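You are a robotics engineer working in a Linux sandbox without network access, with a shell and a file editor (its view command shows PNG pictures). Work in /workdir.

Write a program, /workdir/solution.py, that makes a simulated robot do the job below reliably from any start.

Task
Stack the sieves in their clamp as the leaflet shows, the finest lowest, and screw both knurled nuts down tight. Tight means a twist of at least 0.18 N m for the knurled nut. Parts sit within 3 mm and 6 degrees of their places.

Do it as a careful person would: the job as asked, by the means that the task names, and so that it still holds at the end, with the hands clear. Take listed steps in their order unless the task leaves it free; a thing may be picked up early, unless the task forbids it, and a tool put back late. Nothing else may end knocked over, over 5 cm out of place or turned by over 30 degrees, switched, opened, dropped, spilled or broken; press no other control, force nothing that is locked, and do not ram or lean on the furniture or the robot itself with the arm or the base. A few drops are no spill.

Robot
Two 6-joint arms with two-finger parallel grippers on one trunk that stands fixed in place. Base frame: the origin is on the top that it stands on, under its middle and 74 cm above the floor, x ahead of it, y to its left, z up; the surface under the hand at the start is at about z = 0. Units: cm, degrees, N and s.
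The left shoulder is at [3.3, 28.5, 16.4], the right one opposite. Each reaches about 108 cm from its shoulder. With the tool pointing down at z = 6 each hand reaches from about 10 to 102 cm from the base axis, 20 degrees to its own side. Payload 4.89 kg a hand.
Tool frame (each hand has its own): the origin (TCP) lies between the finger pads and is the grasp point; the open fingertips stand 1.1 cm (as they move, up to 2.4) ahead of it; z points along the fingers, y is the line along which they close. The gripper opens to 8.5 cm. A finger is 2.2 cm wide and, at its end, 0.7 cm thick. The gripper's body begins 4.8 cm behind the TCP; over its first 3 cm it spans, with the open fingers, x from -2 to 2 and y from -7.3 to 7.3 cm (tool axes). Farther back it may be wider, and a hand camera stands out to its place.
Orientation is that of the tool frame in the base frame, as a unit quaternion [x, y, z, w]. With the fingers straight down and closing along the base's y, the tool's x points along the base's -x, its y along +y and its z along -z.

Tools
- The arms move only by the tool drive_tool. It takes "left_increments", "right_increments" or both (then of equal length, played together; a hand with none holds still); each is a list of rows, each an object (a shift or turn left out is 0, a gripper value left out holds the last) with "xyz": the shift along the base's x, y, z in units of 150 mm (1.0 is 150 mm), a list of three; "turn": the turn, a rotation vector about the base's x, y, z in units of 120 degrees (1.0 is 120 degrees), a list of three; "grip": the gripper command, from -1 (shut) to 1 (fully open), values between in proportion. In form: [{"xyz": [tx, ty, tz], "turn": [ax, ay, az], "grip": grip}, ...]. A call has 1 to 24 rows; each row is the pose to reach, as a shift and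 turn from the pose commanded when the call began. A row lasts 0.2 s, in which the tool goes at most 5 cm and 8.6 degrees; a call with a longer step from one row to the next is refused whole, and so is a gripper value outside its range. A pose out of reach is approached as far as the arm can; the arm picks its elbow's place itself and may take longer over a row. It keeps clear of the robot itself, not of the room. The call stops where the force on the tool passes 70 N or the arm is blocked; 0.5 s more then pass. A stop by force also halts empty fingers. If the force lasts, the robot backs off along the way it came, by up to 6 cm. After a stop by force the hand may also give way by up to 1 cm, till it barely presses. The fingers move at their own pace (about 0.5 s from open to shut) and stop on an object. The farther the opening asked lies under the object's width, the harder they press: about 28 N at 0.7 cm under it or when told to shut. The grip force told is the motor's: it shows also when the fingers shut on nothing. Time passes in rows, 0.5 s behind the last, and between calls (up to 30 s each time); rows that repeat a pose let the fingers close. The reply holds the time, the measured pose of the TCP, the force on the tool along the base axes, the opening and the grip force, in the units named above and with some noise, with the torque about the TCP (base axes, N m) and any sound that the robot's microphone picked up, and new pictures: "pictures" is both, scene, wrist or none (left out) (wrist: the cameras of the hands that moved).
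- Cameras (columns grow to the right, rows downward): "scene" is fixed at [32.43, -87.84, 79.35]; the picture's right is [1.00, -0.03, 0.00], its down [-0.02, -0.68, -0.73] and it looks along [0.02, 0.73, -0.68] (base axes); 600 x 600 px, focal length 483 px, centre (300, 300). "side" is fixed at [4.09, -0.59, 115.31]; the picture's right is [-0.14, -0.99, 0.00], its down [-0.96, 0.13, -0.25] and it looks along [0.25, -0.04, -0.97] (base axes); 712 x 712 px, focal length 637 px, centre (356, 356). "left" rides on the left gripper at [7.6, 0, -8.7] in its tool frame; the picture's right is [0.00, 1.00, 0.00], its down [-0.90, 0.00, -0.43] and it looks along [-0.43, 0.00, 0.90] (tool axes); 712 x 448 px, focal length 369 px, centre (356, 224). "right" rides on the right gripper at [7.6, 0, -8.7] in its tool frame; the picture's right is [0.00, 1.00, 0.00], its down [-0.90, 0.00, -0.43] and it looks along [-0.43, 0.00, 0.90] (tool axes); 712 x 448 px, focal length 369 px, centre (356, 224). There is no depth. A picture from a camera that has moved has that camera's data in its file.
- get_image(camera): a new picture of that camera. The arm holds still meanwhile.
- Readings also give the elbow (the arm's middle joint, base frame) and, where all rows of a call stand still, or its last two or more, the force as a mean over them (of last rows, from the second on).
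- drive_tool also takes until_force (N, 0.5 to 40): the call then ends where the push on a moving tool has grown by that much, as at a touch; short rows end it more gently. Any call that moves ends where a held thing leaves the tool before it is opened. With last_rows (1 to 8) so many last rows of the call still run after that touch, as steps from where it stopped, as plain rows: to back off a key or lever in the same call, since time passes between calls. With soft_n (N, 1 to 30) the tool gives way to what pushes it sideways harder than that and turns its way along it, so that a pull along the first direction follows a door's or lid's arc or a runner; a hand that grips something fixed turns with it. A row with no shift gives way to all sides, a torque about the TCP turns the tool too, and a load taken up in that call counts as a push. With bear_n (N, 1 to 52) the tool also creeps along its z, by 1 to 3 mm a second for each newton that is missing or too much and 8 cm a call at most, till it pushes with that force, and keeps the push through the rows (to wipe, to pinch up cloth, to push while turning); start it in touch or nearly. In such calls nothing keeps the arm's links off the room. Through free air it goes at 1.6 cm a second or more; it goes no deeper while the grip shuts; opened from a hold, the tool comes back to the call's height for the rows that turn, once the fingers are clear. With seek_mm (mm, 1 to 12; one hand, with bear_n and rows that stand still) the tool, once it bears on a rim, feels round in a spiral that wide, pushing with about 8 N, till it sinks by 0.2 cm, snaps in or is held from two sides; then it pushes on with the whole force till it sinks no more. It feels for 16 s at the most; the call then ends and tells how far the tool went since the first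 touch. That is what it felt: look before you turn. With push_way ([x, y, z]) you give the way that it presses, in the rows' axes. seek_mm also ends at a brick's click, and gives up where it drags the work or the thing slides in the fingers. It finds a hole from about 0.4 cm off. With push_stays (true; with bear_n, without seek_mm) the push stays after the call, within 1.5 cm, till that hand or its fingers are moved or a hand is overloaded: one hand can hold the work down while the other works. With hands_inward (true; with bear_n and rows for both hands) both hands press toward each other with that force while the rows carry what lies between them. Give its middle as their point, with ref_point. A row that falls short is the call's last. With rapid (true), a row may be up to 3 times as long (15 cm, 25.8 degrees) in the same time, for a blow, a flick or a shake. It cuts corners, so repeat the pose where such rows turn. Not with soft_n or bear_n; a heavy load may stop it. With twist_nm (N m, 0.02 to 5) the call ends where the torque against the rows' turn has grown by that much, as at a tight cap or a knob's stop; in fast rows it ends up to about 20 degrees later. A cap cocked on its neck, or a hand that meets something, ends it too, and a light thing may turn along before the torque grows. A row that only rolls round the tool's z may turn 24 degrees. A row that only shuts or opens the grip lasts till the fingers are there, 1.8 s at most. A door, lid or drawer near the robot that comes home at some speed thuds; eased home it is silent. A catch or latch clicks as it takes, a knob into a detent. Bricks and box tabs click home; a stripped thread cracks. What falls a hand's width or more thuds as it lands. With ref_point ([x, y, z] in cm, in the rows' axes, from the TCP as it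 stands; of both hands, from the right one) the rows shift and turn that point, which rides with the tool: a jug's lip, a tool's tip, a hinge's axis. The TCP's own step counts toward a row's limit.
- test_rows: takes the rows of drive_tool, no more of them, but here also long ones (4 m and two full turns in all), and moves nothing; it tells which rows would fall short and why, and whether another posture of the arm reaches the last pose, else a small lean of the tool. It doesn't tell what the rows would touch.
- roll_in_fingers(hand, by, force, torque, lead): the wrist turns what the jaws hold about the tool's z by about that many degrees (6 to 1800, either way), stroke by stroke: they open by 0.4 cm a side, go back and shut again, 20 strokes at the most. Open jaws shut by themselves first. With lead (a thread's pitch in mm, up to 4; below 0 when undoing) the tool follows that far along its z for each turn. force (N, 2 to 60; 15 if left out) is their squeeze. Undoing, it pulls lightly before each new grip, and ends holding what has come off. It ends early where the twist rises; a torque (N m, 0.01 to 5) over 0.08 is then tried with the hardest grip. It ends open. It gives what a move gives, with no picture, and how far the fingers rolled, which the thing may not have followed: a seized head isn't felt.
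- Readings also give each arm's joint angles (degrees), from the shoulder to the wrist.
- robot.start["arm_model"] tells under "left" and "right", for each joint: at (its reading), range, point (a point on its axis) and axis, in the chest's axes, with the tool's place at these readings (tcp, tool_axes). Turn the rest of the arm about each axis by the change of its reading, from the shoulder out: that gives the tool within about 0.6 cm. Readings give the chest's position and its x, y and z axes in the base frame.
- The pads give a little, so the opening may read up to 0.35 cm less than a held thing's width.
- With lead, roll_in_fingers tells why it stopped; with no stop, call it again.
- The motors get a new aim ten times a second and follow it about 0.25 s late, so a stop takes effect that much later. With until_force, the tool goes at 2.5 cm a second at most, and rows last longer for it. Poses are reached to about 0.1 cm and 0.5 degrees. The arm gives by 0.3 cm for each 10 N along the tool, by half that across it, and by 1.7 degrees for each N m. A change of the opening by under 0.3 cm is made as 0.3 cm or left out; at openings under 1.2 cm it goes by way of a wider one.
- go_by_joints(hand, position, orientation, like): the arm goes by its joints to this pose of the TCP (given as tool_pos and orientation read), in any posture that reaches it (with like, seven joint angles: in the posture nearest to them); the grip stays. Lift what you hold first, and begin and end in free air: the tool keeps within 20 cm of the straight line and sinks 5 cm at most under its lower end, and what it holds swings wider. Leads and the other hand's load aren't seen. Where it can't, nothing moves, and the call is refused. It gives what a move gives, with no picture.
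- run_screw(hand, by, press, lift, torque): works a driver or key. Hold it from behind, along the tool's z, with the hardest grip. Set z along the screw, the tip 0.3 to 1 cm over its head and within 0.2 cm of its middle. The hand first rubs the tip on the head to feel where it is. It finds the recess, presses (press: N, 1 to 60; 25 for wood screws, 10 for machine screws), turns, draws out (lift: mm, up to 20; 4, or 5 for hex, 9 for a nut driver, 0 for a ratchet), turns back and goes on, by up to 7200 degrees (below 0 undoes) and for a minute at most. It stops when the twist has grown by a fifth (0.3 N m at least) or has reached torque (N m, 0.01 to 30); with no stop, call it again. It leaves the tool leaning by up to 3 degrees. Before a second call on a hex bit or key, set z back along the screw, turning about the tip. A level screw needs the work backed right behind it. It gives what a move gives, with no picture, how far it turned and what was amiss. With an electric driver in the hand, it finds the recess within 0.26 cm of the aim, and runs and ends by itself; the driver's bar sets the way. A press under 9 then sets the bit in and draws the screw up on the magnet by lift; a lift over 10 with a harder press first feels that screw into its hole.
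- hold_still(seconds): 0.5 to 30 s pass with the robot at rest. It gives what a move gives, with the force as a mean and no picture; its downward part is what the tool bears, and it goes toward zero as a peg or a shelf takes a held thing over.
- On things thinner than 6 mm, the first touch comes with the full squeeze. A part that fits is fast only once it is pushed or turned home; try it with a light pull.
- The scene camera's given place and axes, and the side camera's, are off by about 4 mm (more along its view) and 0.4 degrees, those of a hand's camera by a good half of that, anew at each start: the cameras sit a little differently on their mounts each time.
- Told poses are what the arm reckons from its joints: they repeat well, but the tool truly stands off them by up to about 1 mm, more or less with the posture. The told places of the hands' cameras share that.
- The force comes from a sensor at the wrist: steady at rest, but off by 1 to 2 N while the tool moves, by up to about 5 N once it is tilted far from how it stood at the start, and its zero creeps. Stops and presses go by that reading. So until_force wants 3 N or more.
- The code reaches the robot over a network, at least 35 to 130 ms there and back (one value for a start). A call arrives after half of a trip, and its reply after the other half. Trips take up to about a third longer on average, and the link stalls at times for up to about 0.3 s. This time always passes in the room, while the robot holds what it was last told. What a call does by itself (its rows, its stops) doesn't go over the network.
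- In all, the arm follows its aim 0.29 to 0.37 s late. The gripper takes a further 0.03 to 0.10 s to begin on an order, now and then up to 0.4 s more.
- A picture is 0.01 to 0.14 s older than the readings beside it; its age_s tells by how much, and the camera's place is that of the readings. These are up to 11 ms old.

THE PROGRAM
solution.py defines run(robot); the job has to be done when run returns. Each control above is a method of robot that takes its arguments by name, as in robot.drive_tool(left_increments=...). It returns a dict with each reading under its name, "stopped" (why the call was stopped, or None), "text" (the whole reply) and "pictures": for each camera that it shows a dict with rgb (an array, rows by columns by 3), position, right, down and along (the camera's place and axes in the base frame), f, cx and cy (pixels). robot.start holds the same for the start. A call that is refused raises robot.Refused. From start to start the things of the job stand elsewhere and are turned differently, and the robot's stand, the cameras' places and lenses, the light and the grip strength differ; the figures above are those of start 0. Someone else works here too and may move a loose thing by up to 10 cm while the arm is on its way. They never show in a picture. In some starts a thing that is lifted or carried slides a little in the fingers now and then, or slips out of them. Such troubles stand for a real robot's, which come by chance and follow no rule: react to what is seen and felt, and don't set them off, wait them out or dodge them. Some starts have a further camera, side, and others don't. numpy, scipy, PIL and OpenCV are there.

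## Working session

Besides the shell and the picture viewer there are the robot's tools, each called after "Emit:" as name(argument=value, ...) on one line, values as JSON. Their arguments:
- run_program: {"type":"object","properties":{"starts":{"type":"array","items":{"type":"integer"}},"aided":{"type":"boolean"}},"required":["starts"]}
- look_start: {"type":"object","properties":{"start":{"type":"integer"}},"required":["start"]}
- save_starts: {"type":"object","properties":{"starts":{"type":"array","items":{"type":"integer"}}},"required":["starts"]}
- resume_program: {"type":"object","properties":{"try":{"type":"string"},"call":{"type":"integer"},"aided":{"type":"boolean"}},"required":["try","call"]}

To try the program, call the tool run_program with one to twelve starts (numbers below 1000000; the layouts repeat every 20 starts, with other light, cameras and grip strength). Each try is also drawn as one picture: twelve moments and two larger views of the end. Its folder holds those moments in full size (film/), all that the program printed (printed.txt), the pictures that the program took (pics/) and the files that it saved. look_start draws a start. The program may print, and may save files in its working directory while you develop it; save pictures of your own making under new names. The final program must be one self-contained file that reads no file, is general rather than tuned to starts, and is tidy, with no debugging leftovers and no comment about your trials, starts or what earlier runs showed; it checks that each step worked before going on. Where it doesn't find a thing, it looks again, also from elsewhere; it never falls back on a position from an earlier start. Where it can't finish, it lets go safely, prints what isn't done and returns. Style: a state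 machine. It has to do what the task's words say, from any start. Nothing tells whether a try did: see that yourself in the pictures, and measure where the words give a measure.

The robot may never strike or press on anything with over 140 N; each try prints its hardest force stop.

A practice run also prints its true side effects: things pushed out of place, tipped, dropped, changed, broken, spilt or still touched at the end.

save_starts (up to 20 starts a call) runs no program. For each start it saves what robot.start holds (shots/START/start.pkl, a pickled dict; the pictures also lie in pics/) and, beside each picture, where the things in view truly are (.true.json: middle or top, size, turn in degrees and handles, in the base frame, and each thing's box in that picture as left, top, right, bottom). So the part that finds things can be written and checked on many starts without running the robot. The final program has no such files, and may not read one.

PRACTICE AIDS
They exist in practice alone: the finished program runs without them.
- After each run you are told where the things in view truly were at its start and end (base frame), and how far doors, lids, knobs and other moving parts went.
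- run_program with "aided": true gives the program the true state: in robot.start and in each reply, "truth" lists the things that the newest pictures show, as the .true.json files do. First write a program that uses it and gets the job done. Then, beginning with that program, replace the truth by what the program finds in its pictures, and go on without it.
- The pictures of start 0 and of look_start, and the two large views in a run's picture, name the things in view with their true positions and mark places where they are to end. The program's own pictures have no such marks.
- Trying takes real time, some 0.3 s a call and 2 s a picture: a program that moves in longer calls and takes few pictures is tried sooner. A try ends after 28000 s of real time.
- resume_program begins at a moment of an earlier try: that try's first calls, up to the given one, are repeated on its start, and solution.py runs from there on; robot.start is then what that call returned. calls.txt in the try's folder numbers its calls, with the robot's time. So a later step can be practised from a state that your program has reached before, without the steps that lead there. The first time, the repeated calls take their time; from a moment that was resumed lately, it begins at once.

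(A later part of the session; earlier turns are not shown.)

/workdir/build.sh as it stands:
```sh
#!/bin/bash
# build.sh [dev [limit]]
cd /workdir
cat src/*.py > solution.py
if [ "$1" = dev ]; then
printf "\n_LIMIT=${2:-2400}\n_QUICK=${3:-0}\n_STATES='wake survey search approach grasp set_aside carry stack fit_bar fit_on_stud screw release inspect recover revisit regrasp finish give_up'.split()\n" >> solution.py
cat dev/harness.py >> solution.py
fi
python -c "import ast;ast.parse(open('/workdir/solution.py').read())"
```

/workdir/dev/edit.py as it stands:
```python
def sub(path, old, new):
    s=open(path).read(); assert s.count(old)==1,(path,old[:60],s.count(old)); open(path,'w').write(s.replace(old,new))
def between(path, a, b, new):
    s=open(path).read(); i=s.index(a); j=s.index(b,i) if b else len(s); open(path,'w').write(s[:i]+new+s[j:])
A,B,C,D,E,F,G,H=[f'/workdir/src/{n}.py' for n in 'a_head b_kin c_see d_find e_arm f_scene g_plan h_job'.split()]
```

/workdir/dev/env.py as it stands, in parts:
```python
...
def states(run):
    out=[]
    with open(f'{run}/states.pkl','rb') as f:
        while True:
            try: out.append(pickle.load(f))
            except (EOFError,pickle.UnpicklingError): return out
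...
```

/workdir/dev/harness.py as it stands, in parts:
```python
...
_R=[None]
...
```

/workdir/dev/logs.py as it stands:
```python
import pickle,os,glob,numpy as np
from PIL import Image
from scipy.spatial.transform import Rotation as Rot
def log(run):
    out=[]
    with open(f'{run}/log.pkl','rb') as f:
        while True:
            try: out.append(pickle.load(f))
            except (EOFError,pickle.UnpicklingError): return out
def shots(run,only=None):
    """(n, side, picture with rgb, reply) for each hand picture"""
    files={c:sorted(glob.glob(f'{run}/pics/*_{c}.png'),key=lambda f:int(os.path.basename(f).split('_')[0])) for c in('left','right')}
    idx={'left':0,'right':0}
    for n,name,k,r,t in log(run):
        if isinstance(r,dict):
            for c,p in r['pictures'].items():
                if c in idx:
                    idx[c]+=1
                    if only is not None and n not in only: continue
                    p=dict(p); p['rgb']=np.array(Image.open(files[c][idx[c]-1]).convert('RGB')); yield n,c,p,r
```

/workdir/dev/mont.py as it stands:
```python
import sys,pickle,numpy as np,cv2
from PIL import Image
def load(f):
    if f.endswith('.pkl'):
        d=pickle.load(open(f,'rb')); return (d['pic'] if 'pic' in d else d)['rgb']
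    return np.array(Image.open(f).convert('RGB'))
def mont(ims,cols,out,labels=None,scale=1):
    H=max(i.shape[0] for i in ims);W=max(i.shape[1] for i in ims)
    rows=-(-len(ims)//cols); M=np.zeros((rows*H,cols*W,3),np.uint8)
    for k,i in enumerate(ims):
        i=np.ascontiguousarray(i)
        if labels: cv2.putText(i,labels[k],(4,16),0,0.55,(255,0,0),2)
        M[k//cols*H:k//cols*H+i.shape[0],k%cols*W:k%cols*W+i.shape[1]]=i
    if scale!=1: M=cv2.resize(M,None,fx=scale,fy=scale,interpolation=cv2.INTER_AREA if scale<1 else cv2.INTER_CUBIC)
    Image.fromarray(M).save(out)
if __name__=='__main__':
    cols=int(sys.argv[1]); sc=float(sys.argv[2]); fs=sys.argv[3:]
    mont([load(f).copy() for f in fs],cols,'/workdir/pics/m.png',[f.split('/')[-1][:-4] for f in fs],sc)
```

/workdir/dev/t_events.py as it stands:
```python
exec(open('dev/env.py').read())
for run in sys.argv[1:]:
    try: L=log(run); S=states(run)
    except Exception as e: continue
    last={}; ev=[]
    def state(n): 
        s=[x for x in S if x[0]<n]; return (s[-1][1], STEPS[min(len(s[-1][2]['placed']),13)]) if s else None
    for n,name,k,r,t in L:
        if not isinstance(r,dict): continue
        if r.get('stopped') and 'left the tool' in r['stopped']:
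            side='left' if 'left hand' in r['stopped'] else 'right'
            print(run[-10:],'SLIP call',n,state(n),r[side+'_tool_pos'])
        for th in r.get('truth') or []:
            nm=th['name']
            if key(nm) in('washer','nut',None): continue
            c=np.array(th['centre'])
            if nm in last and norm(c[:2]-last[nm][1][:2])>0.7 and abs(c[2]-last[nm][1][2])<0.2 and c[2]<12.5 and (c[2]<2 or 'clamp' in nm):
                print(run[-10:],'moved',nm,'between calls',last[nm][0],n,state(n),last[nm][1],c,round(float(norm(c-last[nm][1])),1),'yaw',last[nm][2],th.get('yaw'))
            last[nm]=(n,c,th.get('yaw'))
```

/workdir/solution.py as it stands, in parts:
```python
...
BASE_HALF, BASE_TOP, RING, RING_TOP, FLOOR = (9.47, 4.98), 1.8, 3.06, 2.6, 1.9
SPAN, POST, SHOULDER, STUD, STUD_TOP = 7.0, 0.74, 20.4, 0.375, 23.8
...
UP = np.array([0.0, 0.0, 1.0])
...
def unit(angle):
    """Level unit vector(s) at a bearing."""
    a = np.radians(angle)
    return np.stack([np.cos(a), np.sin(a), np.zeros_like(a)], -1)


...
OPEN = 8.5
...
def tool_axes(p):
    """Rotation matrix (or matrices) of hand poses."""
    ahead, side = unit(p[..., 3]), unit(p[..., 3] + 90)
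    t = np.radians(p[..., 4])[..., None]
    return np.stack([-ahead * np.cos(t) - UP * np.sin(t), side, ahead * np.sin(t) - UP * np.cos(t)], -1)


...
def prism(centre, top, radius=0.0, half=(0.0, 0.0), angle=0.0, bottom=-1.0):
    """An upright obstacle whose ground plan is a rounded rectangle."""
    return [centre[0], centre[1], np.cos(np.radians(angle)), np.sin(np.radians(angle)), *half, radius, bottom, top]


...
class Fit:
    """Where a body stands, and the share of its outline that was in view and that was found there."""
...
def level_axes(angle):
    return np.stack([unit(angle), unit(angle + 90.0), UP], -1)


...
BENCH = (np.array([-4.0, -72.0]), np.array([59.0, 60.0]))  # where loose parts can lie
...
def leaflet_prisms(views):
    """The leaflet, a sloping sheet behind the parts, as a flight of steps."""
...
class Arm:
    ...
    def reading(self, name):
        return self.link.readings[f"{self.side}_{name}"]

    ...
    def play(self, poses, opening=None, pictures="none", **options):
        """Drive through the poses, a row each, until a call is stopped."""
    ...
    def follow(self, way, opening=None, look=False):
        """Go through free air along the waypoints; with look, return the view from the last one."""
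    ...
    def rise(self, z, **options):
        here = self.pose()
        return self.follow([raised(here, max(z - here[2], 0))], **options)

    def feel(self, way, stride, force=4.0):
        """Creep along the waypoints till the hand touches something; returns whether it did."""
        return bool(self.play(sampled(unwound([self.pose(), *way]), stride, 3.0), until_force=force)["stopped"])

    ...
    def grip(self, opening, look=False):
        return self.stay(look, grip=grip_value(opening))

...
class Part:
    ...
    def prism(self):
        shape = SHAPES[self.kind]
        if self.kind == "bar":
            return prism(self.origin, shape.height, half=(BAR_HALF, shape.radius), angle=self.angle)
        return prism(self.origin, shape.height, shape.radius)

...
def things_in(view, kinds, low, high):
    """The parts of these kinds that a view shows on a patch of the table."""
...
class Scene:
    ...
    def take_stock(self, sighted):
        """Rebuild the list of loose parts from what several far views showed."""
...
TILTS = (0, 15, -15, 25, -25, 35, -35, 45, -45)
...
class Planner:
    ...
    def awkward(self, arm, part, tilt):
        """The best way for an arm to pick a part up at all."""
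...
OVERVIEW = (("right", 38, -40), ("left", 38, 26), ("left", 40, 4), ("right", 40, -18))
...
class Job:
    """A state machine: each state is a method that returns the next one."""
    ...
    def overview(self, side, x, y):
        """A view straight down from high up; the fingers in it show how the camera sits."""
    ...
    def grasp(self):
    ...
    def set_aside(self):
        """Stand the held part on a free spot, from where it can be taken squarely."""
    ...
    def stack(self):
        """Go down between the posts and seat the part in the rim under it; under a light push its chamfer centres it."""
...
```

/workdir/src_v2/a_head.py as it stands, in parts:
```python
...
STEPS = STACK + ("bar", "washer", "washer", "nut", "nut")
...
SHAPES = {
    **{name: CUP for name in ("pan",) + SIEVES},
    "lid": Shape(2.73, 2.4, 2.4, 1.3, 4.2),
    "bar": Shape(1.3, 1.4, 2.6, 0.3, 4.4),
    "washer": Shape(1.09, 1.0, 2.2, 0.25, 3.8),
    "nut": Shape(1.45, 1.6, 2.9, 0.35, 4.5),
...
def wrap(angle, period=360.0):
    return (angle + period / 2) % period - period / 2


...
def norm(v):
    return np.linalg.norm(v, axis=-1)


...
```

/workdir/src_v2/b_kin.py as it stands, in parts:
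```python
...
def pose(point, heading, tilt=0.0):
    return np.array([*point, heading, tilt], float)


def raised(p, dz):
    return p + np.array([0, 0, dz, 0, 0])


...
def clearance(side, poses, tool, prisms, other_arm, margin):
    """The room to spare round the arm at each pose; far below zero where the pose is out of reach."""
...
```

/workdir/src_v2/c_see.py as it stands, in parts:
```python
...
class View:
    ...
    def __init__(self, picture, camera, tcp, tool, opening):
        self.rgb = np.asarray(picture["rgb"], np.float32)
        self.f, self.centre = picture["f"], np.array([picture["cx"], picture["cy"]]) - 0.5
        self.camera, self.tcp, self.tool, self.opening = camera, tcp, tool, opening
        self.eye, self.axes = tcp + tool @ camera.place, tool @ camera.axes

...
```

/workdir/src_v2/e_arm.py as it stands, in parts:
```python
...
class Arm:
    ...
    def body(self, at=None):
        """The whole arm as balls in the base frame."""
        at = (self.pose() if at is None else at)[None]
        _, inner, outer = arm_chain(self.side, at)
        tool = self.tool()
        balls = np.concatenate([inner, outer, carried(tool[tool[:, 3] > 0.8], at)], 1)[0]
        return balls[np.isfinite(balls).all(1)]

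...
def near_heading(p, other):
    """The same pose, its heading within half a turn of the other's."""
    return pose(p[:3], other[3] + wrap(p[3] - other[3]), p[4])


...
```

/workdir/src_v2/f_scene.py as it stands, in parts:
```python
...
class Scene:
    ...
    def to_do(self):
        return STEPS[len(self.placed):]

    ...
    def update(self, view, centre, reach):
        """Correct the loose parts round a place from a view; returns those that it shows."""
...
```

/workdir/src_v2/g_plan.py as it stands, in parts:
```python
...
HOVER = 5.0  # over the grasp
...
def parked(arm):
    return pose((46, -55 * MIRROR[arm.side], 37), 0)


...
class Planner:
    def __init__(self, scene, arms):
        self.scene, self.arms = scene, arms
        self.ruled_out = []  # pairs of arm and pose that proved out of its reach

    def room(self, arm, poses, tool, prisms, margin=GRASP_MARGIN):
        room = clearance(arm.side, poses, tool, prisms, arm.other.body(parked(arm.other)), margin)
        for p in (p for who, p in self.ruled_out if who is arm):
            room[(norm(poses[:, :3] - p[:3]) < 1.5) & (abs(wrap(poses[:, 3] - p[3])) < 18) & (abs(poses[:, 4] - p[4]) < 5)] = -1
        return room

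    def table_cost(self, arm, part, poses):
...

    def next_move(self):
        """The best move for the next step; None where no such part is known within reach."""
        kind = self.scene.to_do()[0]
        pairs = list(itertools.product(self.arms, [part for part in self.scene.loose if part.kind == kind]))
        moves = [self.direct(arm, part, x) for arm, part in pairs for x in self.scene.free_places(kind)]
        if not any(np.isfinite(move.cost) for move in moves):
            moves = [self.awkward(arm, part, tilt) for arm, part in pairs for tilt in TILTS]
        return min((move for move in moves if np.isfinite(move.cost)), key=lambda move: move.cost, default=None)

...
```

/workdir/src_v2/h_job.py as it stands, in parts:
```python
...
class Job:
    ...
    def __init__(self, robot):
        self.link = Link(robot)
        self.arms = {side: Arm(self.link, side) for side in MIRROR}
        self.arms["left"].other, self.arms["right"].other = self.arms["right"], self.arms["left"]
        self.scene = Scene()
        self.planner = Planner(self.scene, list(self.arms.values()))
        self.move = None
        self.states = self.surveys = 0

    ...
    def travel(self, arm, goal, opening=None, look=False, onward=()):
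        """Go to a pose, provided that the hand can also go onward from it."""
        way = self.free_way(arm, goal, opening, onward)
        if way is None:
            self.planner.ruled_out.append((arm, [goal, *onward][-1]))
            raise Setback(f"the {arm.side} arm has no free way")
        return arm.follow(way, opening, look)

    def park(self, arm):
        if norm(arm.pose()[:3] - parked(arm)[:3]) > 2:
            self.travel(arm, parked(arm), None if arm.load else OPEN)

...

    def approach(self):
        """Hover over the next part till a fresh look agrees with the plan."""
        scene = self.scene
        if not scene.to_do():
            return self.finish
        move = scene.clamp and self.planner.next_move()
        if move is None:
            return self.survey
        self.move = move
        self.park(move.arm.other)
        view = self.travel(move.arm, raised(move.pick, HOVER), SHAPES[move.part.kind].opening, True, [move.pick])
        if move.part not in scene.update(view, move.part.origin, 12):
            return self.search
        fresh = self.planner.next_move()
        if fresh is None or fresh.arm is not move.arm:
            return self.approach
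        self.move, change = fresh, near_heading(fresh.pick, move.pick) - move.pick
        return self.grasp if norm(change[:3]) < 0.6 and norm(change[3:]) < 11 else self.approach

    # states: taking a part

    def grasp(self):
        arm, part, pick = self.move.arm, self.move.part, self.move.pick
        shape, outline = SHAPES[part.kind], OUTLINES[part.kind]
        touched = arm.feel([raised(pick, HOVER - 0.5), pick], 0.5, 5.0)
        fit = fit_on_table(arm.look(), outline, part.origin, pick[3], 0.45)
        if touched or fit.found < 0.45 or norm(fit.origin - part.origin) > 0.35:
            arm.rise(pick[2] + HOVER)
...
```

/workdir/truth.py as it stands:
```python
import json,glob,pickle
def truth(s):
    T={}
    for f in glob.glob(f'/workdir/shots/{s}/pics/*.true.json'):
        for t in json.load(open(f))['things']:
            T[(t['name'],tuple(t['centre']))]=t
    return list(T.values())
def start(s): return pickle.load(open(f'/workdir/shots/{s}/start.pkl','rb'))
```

View /workdir/runs/019_start117/film.png

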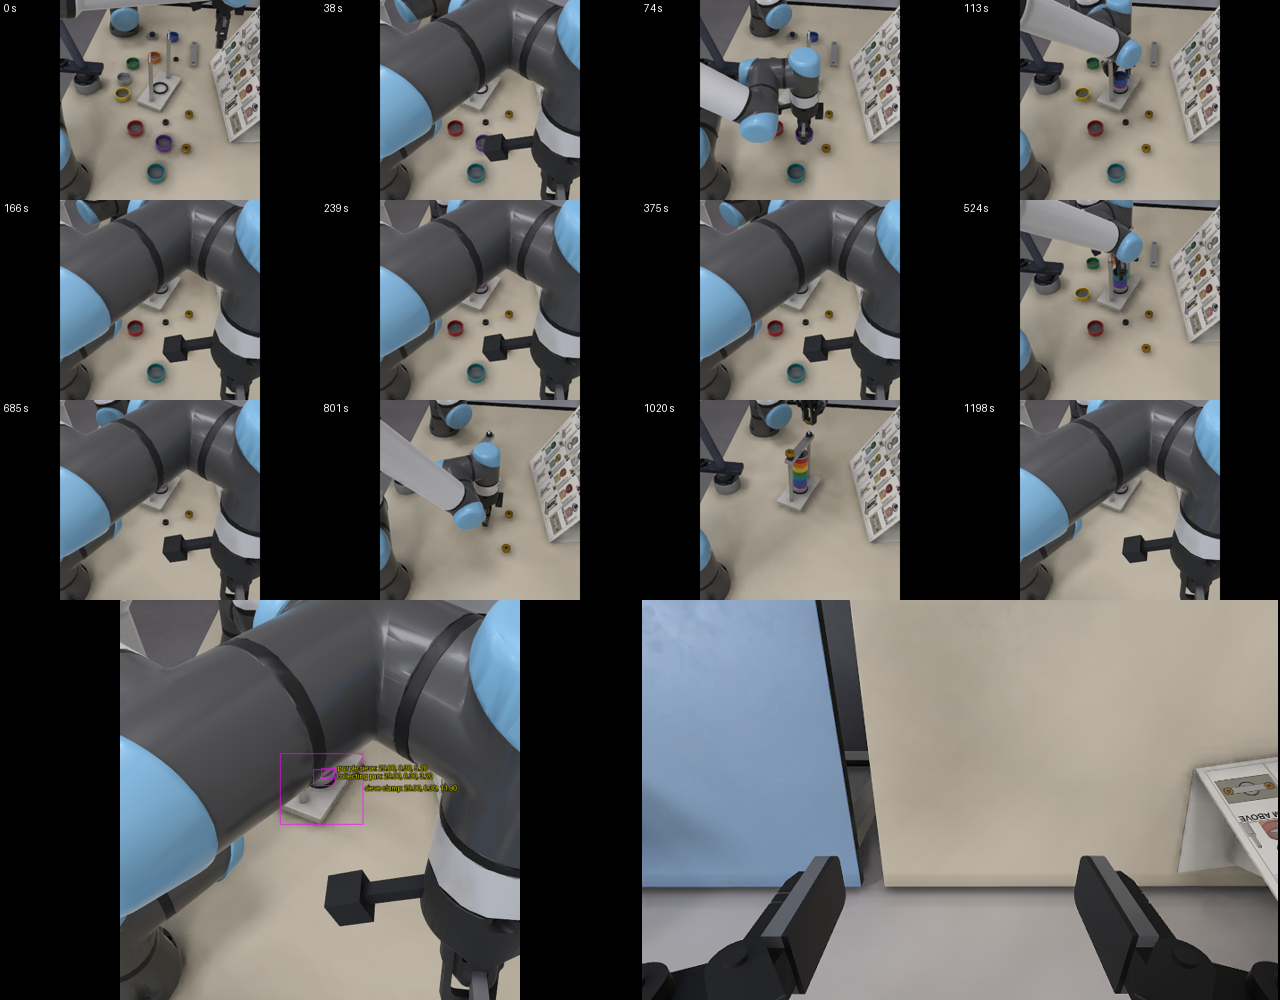

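```bash
cd /workdir && for r in runs/019_*; do echo "$r: $(grep -oE '\] [A-Z_]+' $r/trace.txt | sort | uniq -c | awk '{printf "%s:%s ",$3,$1}')"; done | sed 's/WAKE:1//; s/FINISH:1//; s/FIT_BAR:1//;s/FIT_ON_STUD:4//;s/SCREW:2//;s/STACK:9//'; awk '/STACK blue/,/GRASP green/' runs/019_start117/trace.txt | grep -v measure | cut -c1-150 | head -90
```

```text
runs/019_start100: APPROACH:23 CARRY:14    GRASP:19 INSPECT:14 N:10 RELEASE:12  SET_ASIDE:5  SURVEY:1  
runs/019_start101: APPROACH:23 CARRY:14    GRASP:18 INSPECT:14 N:8 RECOVER:1 RELEASE:12  SETBACK:1 SET_ASIDE:3  SURVEY:1  
runs/019_start102: APPROACH:21 CARRY:14    GRASP:18 INSPECT:14 N:9 RELEASE:12  SET_ASIDE:4  SURVEY:1  
runs/019_start103: APPROACH:22 CARRY:14    GRASP:17 INSPECT:14 N:8 RECOVER:1 RELEASE:12  SETBACK:1 SET_ASIDE:2  SURVEY:1  
runs/019_start104: APPROACH:23 CARRY:14    GRASP:19 INSPECT:14 N:11 RELEASE:12  SET_ASIDE:5  SURVEY:1  
runs/019_start105: APPROACH:24 CARRY:14    GRASP:20 INSPECT:14 N:10 RECOVER:1 RELEASE:12  SETBACK:1 SET_ASIDE:5  SURVEY:1  
runs/019_start108: APPROACH:27 CARRY:14    GRASP:22 INSPECT:14 N:12 RELEASE:12  SET_ASIDE:8  SURVEY:1  
runs/019_start109: APPROACH:21 CARRY:14    GRASP:19 INSPECT:14 N:10 RELEASE:12  SET_ASIDE:5  SURVEY:1  
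runs/019_start111: APPROACH:24 CARRY:14    GRASP:19 INSPECT:14 N:11 RELEASE:12  SET_ASIDE:5  SURVEY:1  
runs/019_start113: APPROACH:33 CARRY:14    GRASP:18 INSPECT:14 N:10 RELEASE:12  SET_ASIDE:4  SURVEY:1  
runs/019_start115: APPROACH:21 CARRY:14    GRASP:18 INSPECT:14 N:9 RELEASE:12  SET_ASIDE:4  SURVEY:1  
runs/019_start117: APPROACH:55 CARRY:14    GRASP:15 INSPECT:14 N:7 RELEASE:12  SET_ASIDE:1  SURVEY:1  
[61 106s] STACK blue 
[62 109s]    rim [-0.    0.03]
[65 114s]    underside blue 0.02 at [ 28.97   0.37   8.97 -54.16   0.31] stop True
[65 114s] RELEASE blue 
[66 116s] INSPECT blue 
[67 117s]    part_at_seat blue [0.03 0.   0.01] lean0.6 f0.88
[68 119s] APPROACH teal 
[73 129s] APPROACH teal 
[78 139s] APPROACH teal 
[83 149s] APPROACH teal 
[88 159s] APPROACH teal 
[93 169s] APPROACH teal 
[98 180s] APPROACH teal 
[103 190s] APPROACH teal 
[108 201s] APPROACH teal 
[113 212s] APPROACH teal 
[118 221s] APPROACH teal 
[123 232s] APPROACH teal 
[128 242s] APPROACH teal 
[133 252s] APPROACH teal 
[138 262s] APPROACH teal 
[143 272s] APPROACH teal 
[148 282s] APPROACH teal 
[153 291s] APPROACH teal 
[158 301s] APPROACH teal 
[163 311s] APPROACH teal 
[168 321s] APPROACH teal 
[173 332s] APPROACH teal 
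[178 342s] APPROACH teal 
[183 352s] APPROACH teal 
[188 362s] APPROACH teal 
[193 372s] APPROACH teal 
[198 381s] APPROACH teal 
[203 391s] APPROACH teal 
[208 401s] APPROACH teal 
[213 411s] APPROACH teal 
[218 421s] APPROACH teal 
[223 432s] APPROACH teal 
[228 442s] APPROACH teal 
[233 454s] APPROACH teal 
[238 463s] APPROACH teal 
[243 474s] APPROACH teal 
[248 485s] APPROACH teal 
[253 494s] APPROACH teal 
[258 504s] GRASP teal right pick [ 32.18 -35.1    2.99  20.     0.  ] place 0.0 15.485664126047752 part [ 32.18 -35.1    0.  ] 165.0
[263 513s] CARRY teal 
[265 517s]    refit_clamp 0.05 [28.87  0.33 -0.  ] a-109.4 lean0.1 v0.82 f0.83
[265 517s] STACK teal 
[266 519s]    rim [0.03 0.02]
[269 524s]    underside teal 0.04 at [28.88  0.4  10.96 14.48 -0.23] stop True
[269 524s] RELEASE teal 
[270 526s] INSPECT teal 
[271 527s]    part_at_seat teal [ 0.07  0.09 -0.02] lean0.0 f0.75
[272 529s] APPROACH green 
[276 536s] GRASP green left pick [ 15.6   14.45   2.99 -40.     0.  ] place 0.0 -54.40580385266294 part [15.6  14.45  0.  ] 175.0
```

```bash
cd /workdir/dev && python - <<'E'
from env import *
for run,lo,hi in(('/workdir/runs/019_start117',68,115),('/workdir/runs/019_start113',0,400)):
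  prev=None
  S=states(run)
  for i,s in enumerate(S):
    if s[1]=='approach' and lo<=s[0]<=hi and S[i-1][1]=='approach':
        m=s[3]; kind=STEPS[len(s[2]['placed'])]
        p=[q for q in s[2]['loose'] if q['kind']==kind]
        print(s[0],kind,m['arm']['side'],m['pick'],m['place'],'%.2f'%m['cost'],[(q['origin'],q['angle'],np.round(q['blank'])) for q in p])
E
```

```text
73 teal left [ 32.14 -35.12   2.99  31.     0.  ] 0.0 4.59 [(array([ 32.26, -35.17,   0.  ]), np.float64(165.0), array([], dtype=float64))]
78 teal right [ 32.26 -35.17   2.99  20.     0.  ] 0.0 2.17 [(array([ 32.16, -35.13,   0.  ]), np.float64(165.0), array([], dtype=float64))]
83 teal left [ 32.16 -35.13   2.99  35.     0.  ] 0.0 4.67 [(array([ 32.26, -35.17,   0.  ]), np.float64(165.0), array([], dtype=float64))]
88 teal right [ 32.26 -35.17   2.99  20.     0.  ] 0.0 2.17 [(array([ 32.16, -35.15,   0.  ]), np.float64(165.0), array([], dtype=float64))]
93 teal left [ 32.16 -35.15   2.99  35.     0.  ] 0.0 4.67 [(array([ 32.25, -35.14,   0.  ]), np.float64(165.0), array([], dtype=float64))]
98 teal right [ 32.25 -35.14   2.99  20.     0.  ] 0.0 2.17 [(array([ 32.17, -35.12,   0.  ]), np.float64(165.0), array([], dtype=float64))]
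103 teal left [ 32.17 -35.12   2.99  35.     0.  ] 0.0 4.67 [(array([ 32.25, -35.16,   0.  ]), np.float64(165.0), array([], dtype=float64))]
108 teal right [ 32.25 -35.16   2.99  20.     0.  ] 0.0 2.17 [(array([ 32.17, -35.12,   0.  ]), np.float64(165.0), array([], dtype=float64))]
113 teal left [ 32.17 -35.12   2.99  35.     0.  ] 0.0 4.67 [(array([ 32.26, -35.17,   0.  ]), np.float64(165.0), array([], dtype=float64))]
34 purple right [ 47.12 -26.89   2.99   5.     0.  ] 0.0 2.44 [(array([ 47.12, -26.89,   0.  ]), None, array([-145.]))]
98 teal right [ 38.04 -28.04   2.99 -28.     0.  ] 0.0 2.49 [(array([ 38.04, -28.04,   0.  ]), np.float64(197.0), array([], dtype=float64))]
149 yellow right [ 38.06 -27.97   2.99 -20.     0.  ] 0.0 2.47 [(array([ 38.06, -27.97,   0.  ]), np.float64(210.0), array([], dtype=float64))]
323 nut left [ 35.86 -20.38   2.72 335.     0.  ] -7.0 5.00 [(array([ 35.78, -20.38,   0.  ]), None, array([], dtype=float64))]
328 nut right [ 36.16 -20.31   2.86  10.   -15.  ] None 1.50 [(array([ 35.89, -20.4 ,   0.  ]), None, array([], dtype=float64))]
333 nut left [ 35.89 -20.4    2.72 335.     0.  ] -7.0 4.98 [(array([ 35.78, -20.39,   0.  ]), None, array([], dtype=float64))]
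338 nut right [ 36.16 -20.32   2.86  10.   -15.  ] None 1.50 [(array([ 35.88, -20.39,   0.  ]), None, array([], dtype=float64))]
343 nut left [ 35.88 -20.39   2.72 335.     0.  ] -7.0 4.98 [(array([ 35.79, -20.38,   0.  ]), None, array([], dtype=float64))]
348 nut right [ 36.17 -20.31   2.86  10.   -15.  ] None 1.50 [(array([ 35.88, -20.38,   0.  ]), None, array([], dtype=float64))]
353 nut left [ 35.88 -20.38   2.72 335.     0.  ] -7.0 4.99 [(array([ 35.78, -20.38,   0.  ]), None, array([], dtype=float64))]
358 nut right [ 35.93 -20.42   2.72  10.     0.  ] -7.0 3.78 [(array([ 35.93, -20.42,   0.  ]), None, array([], dtype=float64))]
360 nut right [ 35.93 -20.42   2.72  10.     0.  ] -7.0 3.78 [(array([ 35.86, -20.4 ,   0.  ]), None, array([], dtype=float64))]
365 nut left [ 35.86 -20.4    2.72 335.     0.  ] -7.0 5.01 [(array([ 35.8 , -20.38,   0.  ]), None, array([], dtype=float64))]
370 nut right [ 36.17 -20.31   2.86  10.   -15.  ] None 1.50 [(array([ 35.89, -20.4 ,   0.  ]), None, array([], dtype=float64))]
```

```bash
cd /workdir && python dev/t_events.py runs/01[1-9]_* 2>&1 | grep SLIP | cut -c1-200; ls -d runs/01[1-9]_* | wc -l; grep -l "slipped out" runs/*/trace.txt; python dev/t_events.py runs/01[1-8]_* 2>&1 | grep moved | cut -c1-200 | head -40
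```

```text
11_start41 SLIP call 54 ('grasp', 'blue') [38.91, 36.99, 8.02]
11_start51 SLIP call 111 ('lower', 'green') [25.84, 1.06, 15.26]
11_start53 SLIP call 288 ('recover', 'bar') [24.02, -10.7, 30.45]
14_start41 SLIP call 333 ('set_aside', 'teal') [38.27, -25.61, 5.48]
14_start48 SLIP call 497 ('carry', 'yellow') [43.15, -21.91, 29.6]
14_start51 SLIP call 185 ('grasp', 'teal') [14.76, -26.52, 8.13]
18_start44 SLIP call 145 ('grasp', 'yellow') [24.08, -16.86, 7.99]
18_start58 SLIP call 359 ('carry', 'nut') [35.33, -23.8, 29.31]
9_start101 SLIP call 123 ('grasp', 'green') [39.95, 30.0, 8.03]
9_start103 SLIP call 81 ('grasp', 'teal') [35.2, -52.81, 8.02]
9_start105 SLIP call 161 ('grasp', 'orange') [33.16, 25.66, 7.94]
52
11_start40 moved collecting pan between calls 15 16 ('approach', 'pan') [17.1  2.   1.3] [9.4 6.2 1.3] 8.8 yaw -95.0 -98.0
11_start41 moved blue sieve between calls 53 54 ('grasp', 'blue') [39.  37.   1.3] [38.  36.2  1.4] 1.3 yaw -108.0 -109.0
11_start42 moved blue sieve between calls 50 51 ('grasp', 'blue') [42.4 17.6  1.3] [41.  26.8  1.3] 9.3 yaw -99.0 -94.0
11_start50 moved green sieve between calls 86 87 ('approach', 'green') [15.8  5.3  1.3] [14.3 14.6  1.3] 9.4 yaw -81.0 -71.0
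11_start53 moved teal sieve between calls 145 146 ('grasp', 'teal') [ 31.5 -48.4   1.3] [ 26.1 -47.    1.3] 5.6 yaw -74.0 -79.0
14_start40 moved purple sieve between calls 202 203 ('approach', 'purple') [ 33.7 -36.5   1.3] [ 30.  -43.    1.3] 7.5 yaw -120.0 -118.0
14_start41 moved collecting pan between calls 15 16 ('approach', 'pan') [21.  15.9  1.3] [16.1 13.8  1.3] 5.3 yaw -81.0 -93.0
14_start51 moved teal sieve between calls 184 185 ('grasp', 'teal') [ 14.7 -27.    1.3] [ 13.7 -26.8   1.3] 1.0 yaw -80.0 -82.0
18_start43 moved purple sieve between calls 35 36 ('approach', 'purple') [ 39.3 -39.7   1.3] [ 40.8 -41.2   1.3] 2.1 yaw -96.0 -96.0
18_start43 moved purple sieve between calls 36 37 ('approach', 'purple') [ 40.8 -41.2   1.3] [ 46.1 -46.3   1.3] 7.4 yaw -96.0 -98.0
18_start44 moved yellow sieve between calls 144 145 ('grasp', 'yellow') [ 24.1 -16.8   1.3] [ 25.8 -19.9   1.4] 3.5 yaw -92.0 -88.0
18_start46 moved sieve lid between calls 205 206 ('grasp', 'lid') [14.  20.2  1.2] [ 8.8 15.   1.2] 7.4 yaw -96.0 -95.0
18_start55 moved sieve lid between calls 191 192 ('approach', 'lid') [24.2 33.9  1.2] [15.  32.9  1.2] 9.3 yaw -123.0 -135.0
18_start59 moved red sieve between calls 182 183 ('approach', 'red') [ 11.2 -24.1   1.3] [ 17.7 -24.1   1.3] 6.5 yaw -58.0 -68.0
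```

```bash
cd /workdir/dev && python - <<'E'
exec(open('edit.py').read())
between(H,'    def approach(self):','    # states: taking a part','''    def approach(self):
        """Choose the arm and the grasp for the next step."""
        if not self.scene.to_do():
            return self.finish
        move = self.scene.clamp and self.planner.next_move(self.arms.values())
        if move is None:
            return self.survey
        self.move = move
        return self.hover

    def hover(self):
        """Hover over the part till a fresh look agrees with the plan."""
        move = self.move
        self.park(move.arm.other)
        view = self.travel(move.arm, raised(move.pick, HOVER), SHAPES[move.part.kind].opening, True, [move.pick])
        if move.part not in self.scene.update(view, move.part.origin, 12):
            return self.search
        fresh = self.planner.next_move([move.arm])
        if fresh is None:
            return self.approach
        self.move, change = fresh, near_heading(fresh.pick, move.pick) - move.pick
        return self.grasp if norm(change[:3]) < 0.6 and norm(change[3:]) < 11 else self.hover

''')
sub(G,'''    def __init__(self, scene, arms):
        self.scene, self.arms = scene, arms
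''','''    def __init__(self, scene):
        self.scene = scene
''')
sub(H,'Planner(self.scene, list(self.arms.values()))','Planner(self.scene)')
sub(G,'def next_move(self):','def next_move(self, arms):')
sub(G,'itertools.product(self.arms, [part','itertools.product(arms, [part')
sub(G,'''        room = clearance(arm.side, poses, tool, prisms, arm.other.body(parked(arm.other)), margin)
        for p in (p for who, p in self.ruled_out if who is arm):
            room[(norm(poses[:, :3] - p[:3]) < 1.5) & (abs(wrap(poses[:, 3] - p[3])) < 18) & (abs(poses[:, 4] - p[4]) < 5)] = -1
        return room
''','''        """The room to spare at each pose; a little more where the hand already is, so that a plan does not waver."""
        def like(p, axes):
            return (norm((poses - p)[:, :axes]) < 1.5) & (abs(wrap(poses[:, 3] - p[3])) < 18) & (abs(poses[:, 4] - p[4]) < 5)

        room = clearance(arm.side, poses, tool, prisms, arm.other.body(parked(arm.other)), margin) + 0.15 * like(arm.pose(), 2)
        for p in (p for who, p in self.ruled_out if who is arm):
            room[like(p, 3)] = -1
        return room
''')
sub('/workdir/build.sh','approach grasp','approach hover grasp')
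E
cd /workdir; python - <<'E'
from truth import *
for t in truth(14): print({k:v for k,v in t.items() if k not in('box','box_px')})
s=start(14); print(s['text'][:900]); print(s['pictures'].keys())
E
ls shots shots/14/pics runs/017_start14 runs/003_start14
```

```text
{'name': 'sieve clamp', 'centre': [52.7, 14.6, 2.8], 'size': [19.0, 10.0, 23.8], 'yaw': 131.0, 'tilt': 102, 'foot_top_z': [-4.5, 10.2]}
{'name': 'collecting pan', 'centre': [13.5, -6.5, 1.3], 'size': [5.6, 5.6, 2.6], 'yaw': -55.0, 'tilt': 0, 'foot_top_z': [0.0, 2.6]}
{'name': 'purple sieve', 'centre': [33.5, -47.5, 1.3], 'size': [5.6, 5.6, 2.6], 'yaw': -134.0, 'tilt': 0, 'foot_top_z': [0.0, 2.6]}
{'name': 'blue sieve', 'centre': [32.8, 18.6, 1.3], 'size': [5.6, 5.6, 2.6], 'yaw': -122.0, 'tilt': 0, 'foot_top_z': [0.0, 2.6]}
{'name': 'teal sieve', 'centre': [12.8, -54.3, 1.3], 'size': [5.6, 5.6, 2.6], 'yaw': -103.0, 'tilt': 0, 'foot_top_z': [0.0, 2.6]}
{'name': 'green sieve', 'centre': [23.8, 2.4, 1.3], 'size': [5.6, 5.6, 2.6], 'yaw': -86.0, 'tilt': 0, 'foot_top_z': [0.0, 2.6]}
{'name': 'yellow sieve', 'centre': [14.0, -26.1, 1.3], 'size': [5.6, 5.6, 2.6], 'yaw': -107.0, 'tilt': 0, 'foot_top_z': [0.0, 2.6]}
{'name': 'orange sieve', 'centre': [35.3, 6.3, 1.3], 'size': [5.6, 5.6, 2.6], 'yaw': -50.0, 'tilt': 0, 'foot_top_z': [0.0, 2.6]}
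{'name': 'red sieve', 'centre': [23.1, -45.1, 1.3], 'size': [5.6, 5.6, 2.6], 'yaw': -74.0, 'tilt': 0, 'foot_top_z': [0.0, 2.6]}
{'name': 'sieve lid', 'centre': [20.6, 17.7, 1.2], 'size': [5.6, 5.6, 2.4], 'yaw': -108.0, 'tilt': 0, 'foot_top_z': [0.0, 2.4]}
{'name': 'clamp bar', 'centre': [53.1, 1.3, 0.7], 'size': [17.0, 2.6, 1.4], 'yaw': -65.0, 'tilt': 0, 'foot_top_z': [0.0, 1.4]}
{'name': 'thick washer', 'centre': [31.3, -3.5, 0.5], 'size': [2.2, 2.1, 1.0], 'yaw': -81.0, 'tilt': 0, 'foot_top_z': [0.0, 1.0]}
{'name': 'thick washer', 'centre': [42.5, -25.4, 0.5], 'size': [2.2, 2.1, 1.0], 'yaw': -111.0, 'tilt': 0, 'foot_top_z': [0.0, 1.0]}
{'name': 'knurled nut', 'centre': [39.3, -37.5, 0.8], 'size': [2.9, 2.9, 1.6], 'yaw': -167.0, 'tilt': 0, 'foot_top_z': [0.0, 1.6]}
{'name': 'knurled nut', 'centre': [48.9, -43.9, 0.8], 'size': [2.9, 2.9, 1.6], 'yaw': -173.0, 'tilt': 0, 'foot_top_z': [0.0, 1.6]}
{'name': 'leaflet', 'centre': [65.3, -21.0, 13.3], 'size': [42.0, 19.3, 26.5], 'yaw': -99.0, 'tilt': 0, 'foot_top_z': [0.0, 26.5]}
time_s: 0.0
left_tool_pos: [61.18, 22.17, 27.73]
left_orientation: [0.0, 1.0, 0.0, 0.0]
left_wrist_force: [0.0, 0.0, 0.0]
left_moment: [0.0, 0.0, 0.0]
left_grip_width: 8.51
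left_grip_force: 0.1
left_joint angles: [6.5, 11.3, 0.0, 87.7, 99.0, 90.0, 6.5]
left_elbow: [14.2, 40.38, 58.1]
right_tool_pos: [51.54, -22.16, 33.89]
right_orientation: [0.0, 1.0, 0.0, 0.0]
right_wrist_force: [0.0, 0.0, 0.0]
right_moment: [0.0, 0.0, 0.0]
right_grip_width: 8.51
right_grip_force: 0.1
right_joint angles: [7.9, -1.8, 0.0, 93.0, 91.2, 90.0, 7.9]
right_elbow: [4.51, -41.51, 58.9]
chest position: [-0.0, -0.0, 16.4]
chest axes: [[1.0, -0.0004, 0.0], [0.0004, 1.0, 0.0], [0.0, 0.0, 1.0]]
dict_keys(['scene', 'right', 'left', 'side'])
runs/003_start14:
pics

runs/017_start14:
pics

shots:
0
1
10
11
114
12
13
14
15
16
17
18
19
2
20
21
22
23
24
25
26
27
28
29
3
30
31
32
33
34
35
4
5
54
6
7
74
8
9
94

shots/14/pics:
000_left.json
000_left.png
000_left.true.json
000_right.json
000_right.png
000_right.true.json
000_scene.json
000_scene.png
000_scene.true.json
000_side.json
000_side.png
000_side.true.json
```

Emit:
look_start(start=14)

```text
time_s: 0.0
left_tool_pos: [61.18, 22.17, 27.73]
left_orientation: [0.0, 1.0, 0.0, 0.0]
left_wrist_force: [0.0, 0.0, 0.0]
left_moment: [0.0, 0.0, 0.0]
left_grip_width: 8.51
left_grip_force: 0.1
left_joint angles: [6.5, 11.3, 0.0, 87.7, 99.0, 90.0, 6.5]
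left_elbow: [14.2, 40.38, 58.1]
right_tool_pos: [51.54, -22.16, 33.89]
right_orientation: [0.0, 1.0, 0.0, 0.0]
right_wrist_force: [0.0, 0.0, 0.0]
right_moment: [0.0, 0.0, 0.0]
right_grip_width: 8.51
right_grip_force: 0.1
right_joint angles: [7.9, -1.8, 0.0, 93.0, 91.2, 90.0, 7.9]
right_elbow: [4.51, -41.51, 58.9]
chest position: [-0.0, -0.0, 16.4]
chest axes: [[1.0, -0.0004, 0.0], [0.0004, 1.0, 0.0], [0.0, 0.0, 1.0]]
pictures: runs/020_start14/pics/000_scene.png, runs/020_start14/pics/000_right.png, runs/020_start14/pics/000_left.png, runs/020_start14/pics/000_side.png
```

```bash
cd /workdir && python dev/mont.py 2 1 runs/020_start14/pics/000_scene.png runs/020_start14/pics/000_side.png runs/020_start14/pics/000_left.png runs/020_start14/pics/000_right.png; for s in 14 34 54 74 94 114; do python -c "
from truth import *
print($s,[ (t['centre'],t['yaw'],t['tilt']) for t in truth($s) if 'clamp' in t['name']], start($s)['left_tool_pos'], start($s)['right_tool_pos'])"; done
```

```text
14 [([52.7, 14.6, 2.8], 131.0, 102), ([53.1, 1.3, 0.7], -65.0, 0)] [61.18, 22.17, 27.73] [51.54, -22.16, 33.89]
34 [([52.7, 14.6, 2.8], 131.0, 102), ([53.1, 1.3, 0.7], -65.0, 0)] [55.72, 31.28, 30.63] [52.11, -20.69, 36.68]
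54 [([52.7, 14.6, 2.8], 131.0, 102), ([53.1, 1.3, 0.7], -65.0, 0)] [57.8, 30.18, 28.81] [52.47, -19.8, 34.43]
74 [([52.7, 14.6, 2.8], 131.0, 102), ([53.1, 1.3, 0.7], -65.0, 0)] [62.97, 25.15, 28.47] [53.82, -16.11, 35.9]
94 [([52.7, 14.6, 2.8], 131.0, 102), ([53.1, 1.3, 0.7], -65.0, 0)] [51.62, 21.99, 27.8] [61.14, -24.12, 27.6]
114 [([52.7, 14.6, 2.8], 131.0, 102), ([53.1, 1.3, 0.7], -65.0, 0)] [55.36, 29.03, 30.41] [52.23, -20.5, 35.11]
```

View /workdir/pics/m.png

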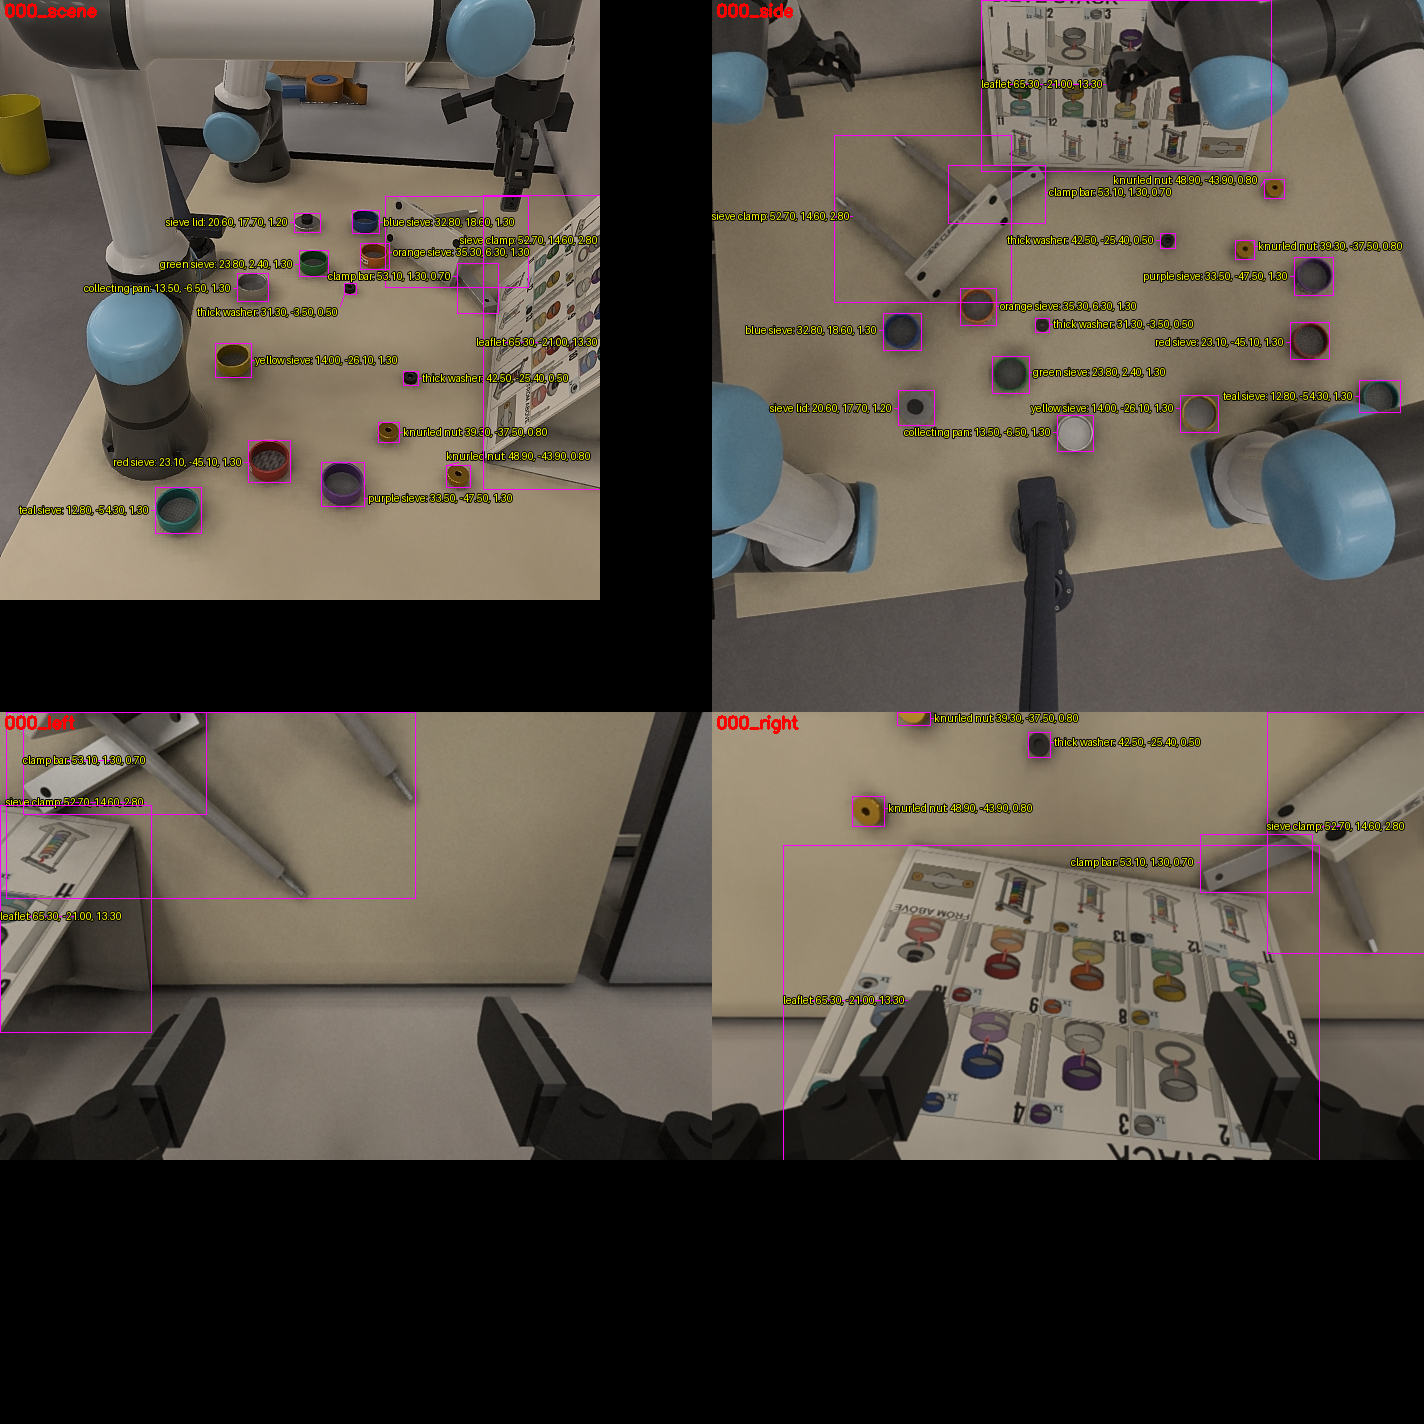

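```bash
cd /workdir && cat > dev/x2.py <<'E'

def _lying(foot, way, lean):
    """foot: middle of the edge it pivots on at 90 deg; way: bearing of posts"""
    t=np.radians(lean); u=unit(way)
    z=u*np.sin(t)+UP*np.cos(t); y=u*np.cos(t)-UP*np.sin(t)
    axes=np.stack([np.cross(y,z),y,z],-1)
    if lean>90: o=foot+BASE_TOP*u-axes@[0,BASE_HALF[1],BASE_TOP]
    else: o=foot-axes@[0,BASE_HALF[1],0]
    return o,axes
def _x2(self):
    R=_R[0]; sc=self.scene; L=self.arms['left']
    for arm in self.arms.values(): arm.rise(37,opening=OPEN)
    views=[self.overview(*p) for p in OVERVIEW]
    sc.leaflet=leaflet_prisms(views)
    sighted=[]
    for v in views: sighted+=things_in(v,list(dict.fromkeys(STEPS)),*BENCH)
    sc.take_stock(sighted)
    sc.clamp=Fit(np.array([70.,60,0]),level_axes(-49.))
    sc.leaflet+= [prism((44.2,7.2),10.2,0,(1.9,9.5),41),prism((55,16.5),6,0,(11,8),41)]
    self.park(self.arms['right'])
    for x,y,h in((50,14,0),(50,14,41),(52,24,41)):
        self.overview('left',x,y) if h==0 else self.travel(L,pose((x,y,26),h,-25),OPEN,look=True)
    part=[p for p in sc.loose if p.kind=='orange'][0]
    m=self.move=min((self.planner.awkward(L,part,t) for t in TILTS),key=lambda m:m.cost)
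    sc.update(self.travel(L,raised(m.pick,HOVER),7.0,True,[m.pick]),part.origin,12)
    m=self.move=min((self.planner.awkward(L,part,t) for t in TILTS),key=lambda m:m.cost)
    self.travel(L,raised(m.pick,HOVER),7.0,True,[m.pick])
    self.grasp(); self.set_aside()
    foot=np.array([44.45,7.44,0])-BASE_TOP*unit(41.)
    def hand(lean):
        o,a=_lying(foot,41.,lean); p=pose(o+a@[-SPAN,0,17.0],41.,51-lean); return p
    print(hand(101.8),hand(0))
    L.rise(25)
    L.follow([raised(hand(101.8),22),raised(hand(101.8),5)],4.0,look=True)
    print(L.feel([hand(101.8)],0.4)); L.grip(0.4,look=True); print('width',L.reading('grip_width'),L.reading('wrist_force'))
    leans=[101.8,98,94,90]+list(np.arange(86,-1,-4.))+[0]
    for i in range(1,len(leans),3):
        r=L.play(np.array([hand(a) for a in leans[i:i+3]]+[hand(leans[i:i+3][-1])]*2),pictures='wrist')
        print(leans[i:i+3][-1],r['stopped'],L.reading('wrist_force'),L.reading('moment'),L.reading('grip_width'),[(t['centre'],t['yaw'],t['tilt']) for t in r.get('truth',[]) if t['name']=='sieve clamp'])
        if r['stopped']: break
    L.grip(4.0,look=True)
    p=L.pose(); p[:3]-=8*tool_axes(p)[:,2]; L.follow([p],look=True); L.rise(37)
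    self.park(L)
Job.run=_x2
E
./build.sh dev 3300 0 && cat dev/x2.py >> solution.py
```

```text
(no output)
```

Emit:
run_program(starts=[14], aided=true)

```text
start 14: the program ran to its end; ended at 92 s after 53 calls; force stops 0; side effects: none; picture: runs/021_start14/film.png
truly, at the start (base frame, cm): sieve clamp middle [52.7, 14.6, 2.8], turned 131.0 degrees; collecting pan middle [13.5, -6.5, 1.3], turned -55.0 degrees; purple sieve middle [33.5, -47.5, 1.3], turned -134.0 degrees; blue sieve middle [32.8, 18.6, 1.3], turned -122.0 degrees; teal sieve middle [12.8, -54.3, 1.3], turned -103.0 degrees; green sieve middle [23.8, 2.4, 1.3], turned -86.0 degrees; yellow sieve middle [14.0, -26.1, 1.3], turned -107.0 degrees; orange sieve middle [35.3, 6.3, 1.3], turned -50.0 degrees; red sieve middle [23.1, -45.1, 1.3], turned -74.0 degrees; sieve lid middle [20.6, 17.7, 1.2], turned -108.0 degrees; clamp bar middle [53.1, 1.3, 0.7], turned -65.0 degrees; thick washer middle [31.3, -3.5, 0.5], turned -81.0 degrees; thick washer middle [42.5, -25.4, 0.5], turned -111.0 degrees; knurled nut middle [39.3, -37.5, 0.8], turned -167.0 degrees; knurled nut middle [48.9, -43.9, 0.8], turned -173.0 degrees; leaflet middle [65.3, -21.0, 13.3], turned -99.0 degrees
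truly, at the end (base frame, cm): sieve clamp middle [39.7, 3.5, 11.9], turned 128.0 degrees; collecting pan middle [13.5, -6.5, 1.3], turned -55.0 degrees; purple sieve middle [33.5, -47.5, 1.3], turned -134.0 degrees; blue sieve middle [32.8, 18.6, 1.3], turned -122.0 degrees; teal sieve middle [12.8, -54.3, 1.3], turned -103.0 degrees; green sieve middle [23.8, 2.4, 1.3], turned -86.0 degrees; yellow sieve middle [14.0, -26.1, 1.3], turned -107.0 degrees; orange sieve middle [40.0, 24.0, 1.3], turned -65.0 degrees; red sieve middle [23.1, -45.1, 1.3], turned -74.0 degrees; sieve lid middle [20.6, 17.7, 1.2], turned -108.0 degrees; clamp bar middle [53.1, 1.3, 0.7], turned -65.0 degrees; thick washer middle [31.3, -3.5, 0.5], turned -81.0 degrees; thick washer middle [42.5, -25.4, 0.5], turned -111.0 degrees; knurled nut middle [39.3, -37.5, 0.8], turned -167.0 degrees; knurled nut middle [48.9, -43.9, 0.8], turned -173.0 degrees
[ 51.86  23.15   1.77  41.   -50.8 ] [34.74  8.27 17.   41.   51.  ]
True
width 1.47 [1.5, 1.8, 3.7]
90 None [4.2, 4.2, -2.8] [-0.05, 0.11, 0.22] 1.47 [([52.2, 14.2, 4.4], 131.0, 93)]
78.0 None [3.3, 4.2, -2.8] [0.06, -0.1, 0.23] 1.47 [([51.2, 13.3, 6.8], 131.0, 81)]
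66.0 None [0.5, 4.1, -2.0] [-0.03, -0.05, 0.22] 1.47 [([49.9, 12.1, 8.9], 131.0, 68)]
54.0 None [0.6, -2.2, -2.6] [-0.12, -0.05, 0.3] 1.47 [([48.4, 10.8, 10.6], 131.0, 56)]
42.0 None [1.0, -5.2, -4.4] [-0.08, -0.09, 0.25] 1.47 [([46.6, 9.2, 11.8], 131.0, 44)]
30.0 None [-1.0, -4.4, -2.7] [0.02, -0.06, 0.08] 1.47 [([44.6, 7.6, 12.5], 131.0, 31)]
18.0 None [-2.7, -3.5, -0.6] [0.16, 0.09, 0.16] 1.47 [([42.6, 5.9, 12.7], 130.0, 19)]
6.0 None [-5.4, -2.1, 1.0] [0.24, 0.12, 0.18] 1.47 [([40.6, 4.2, 12.3], 130.0, 6)]
0 None [-5.5, 12.4, 3.9] [0.3, 0.14, 0.45] 1.47 [([39.7, 3.5, 11.9], 128.0, 0)]
235 MB real 71 s, sim 92 s, 53 calls
```

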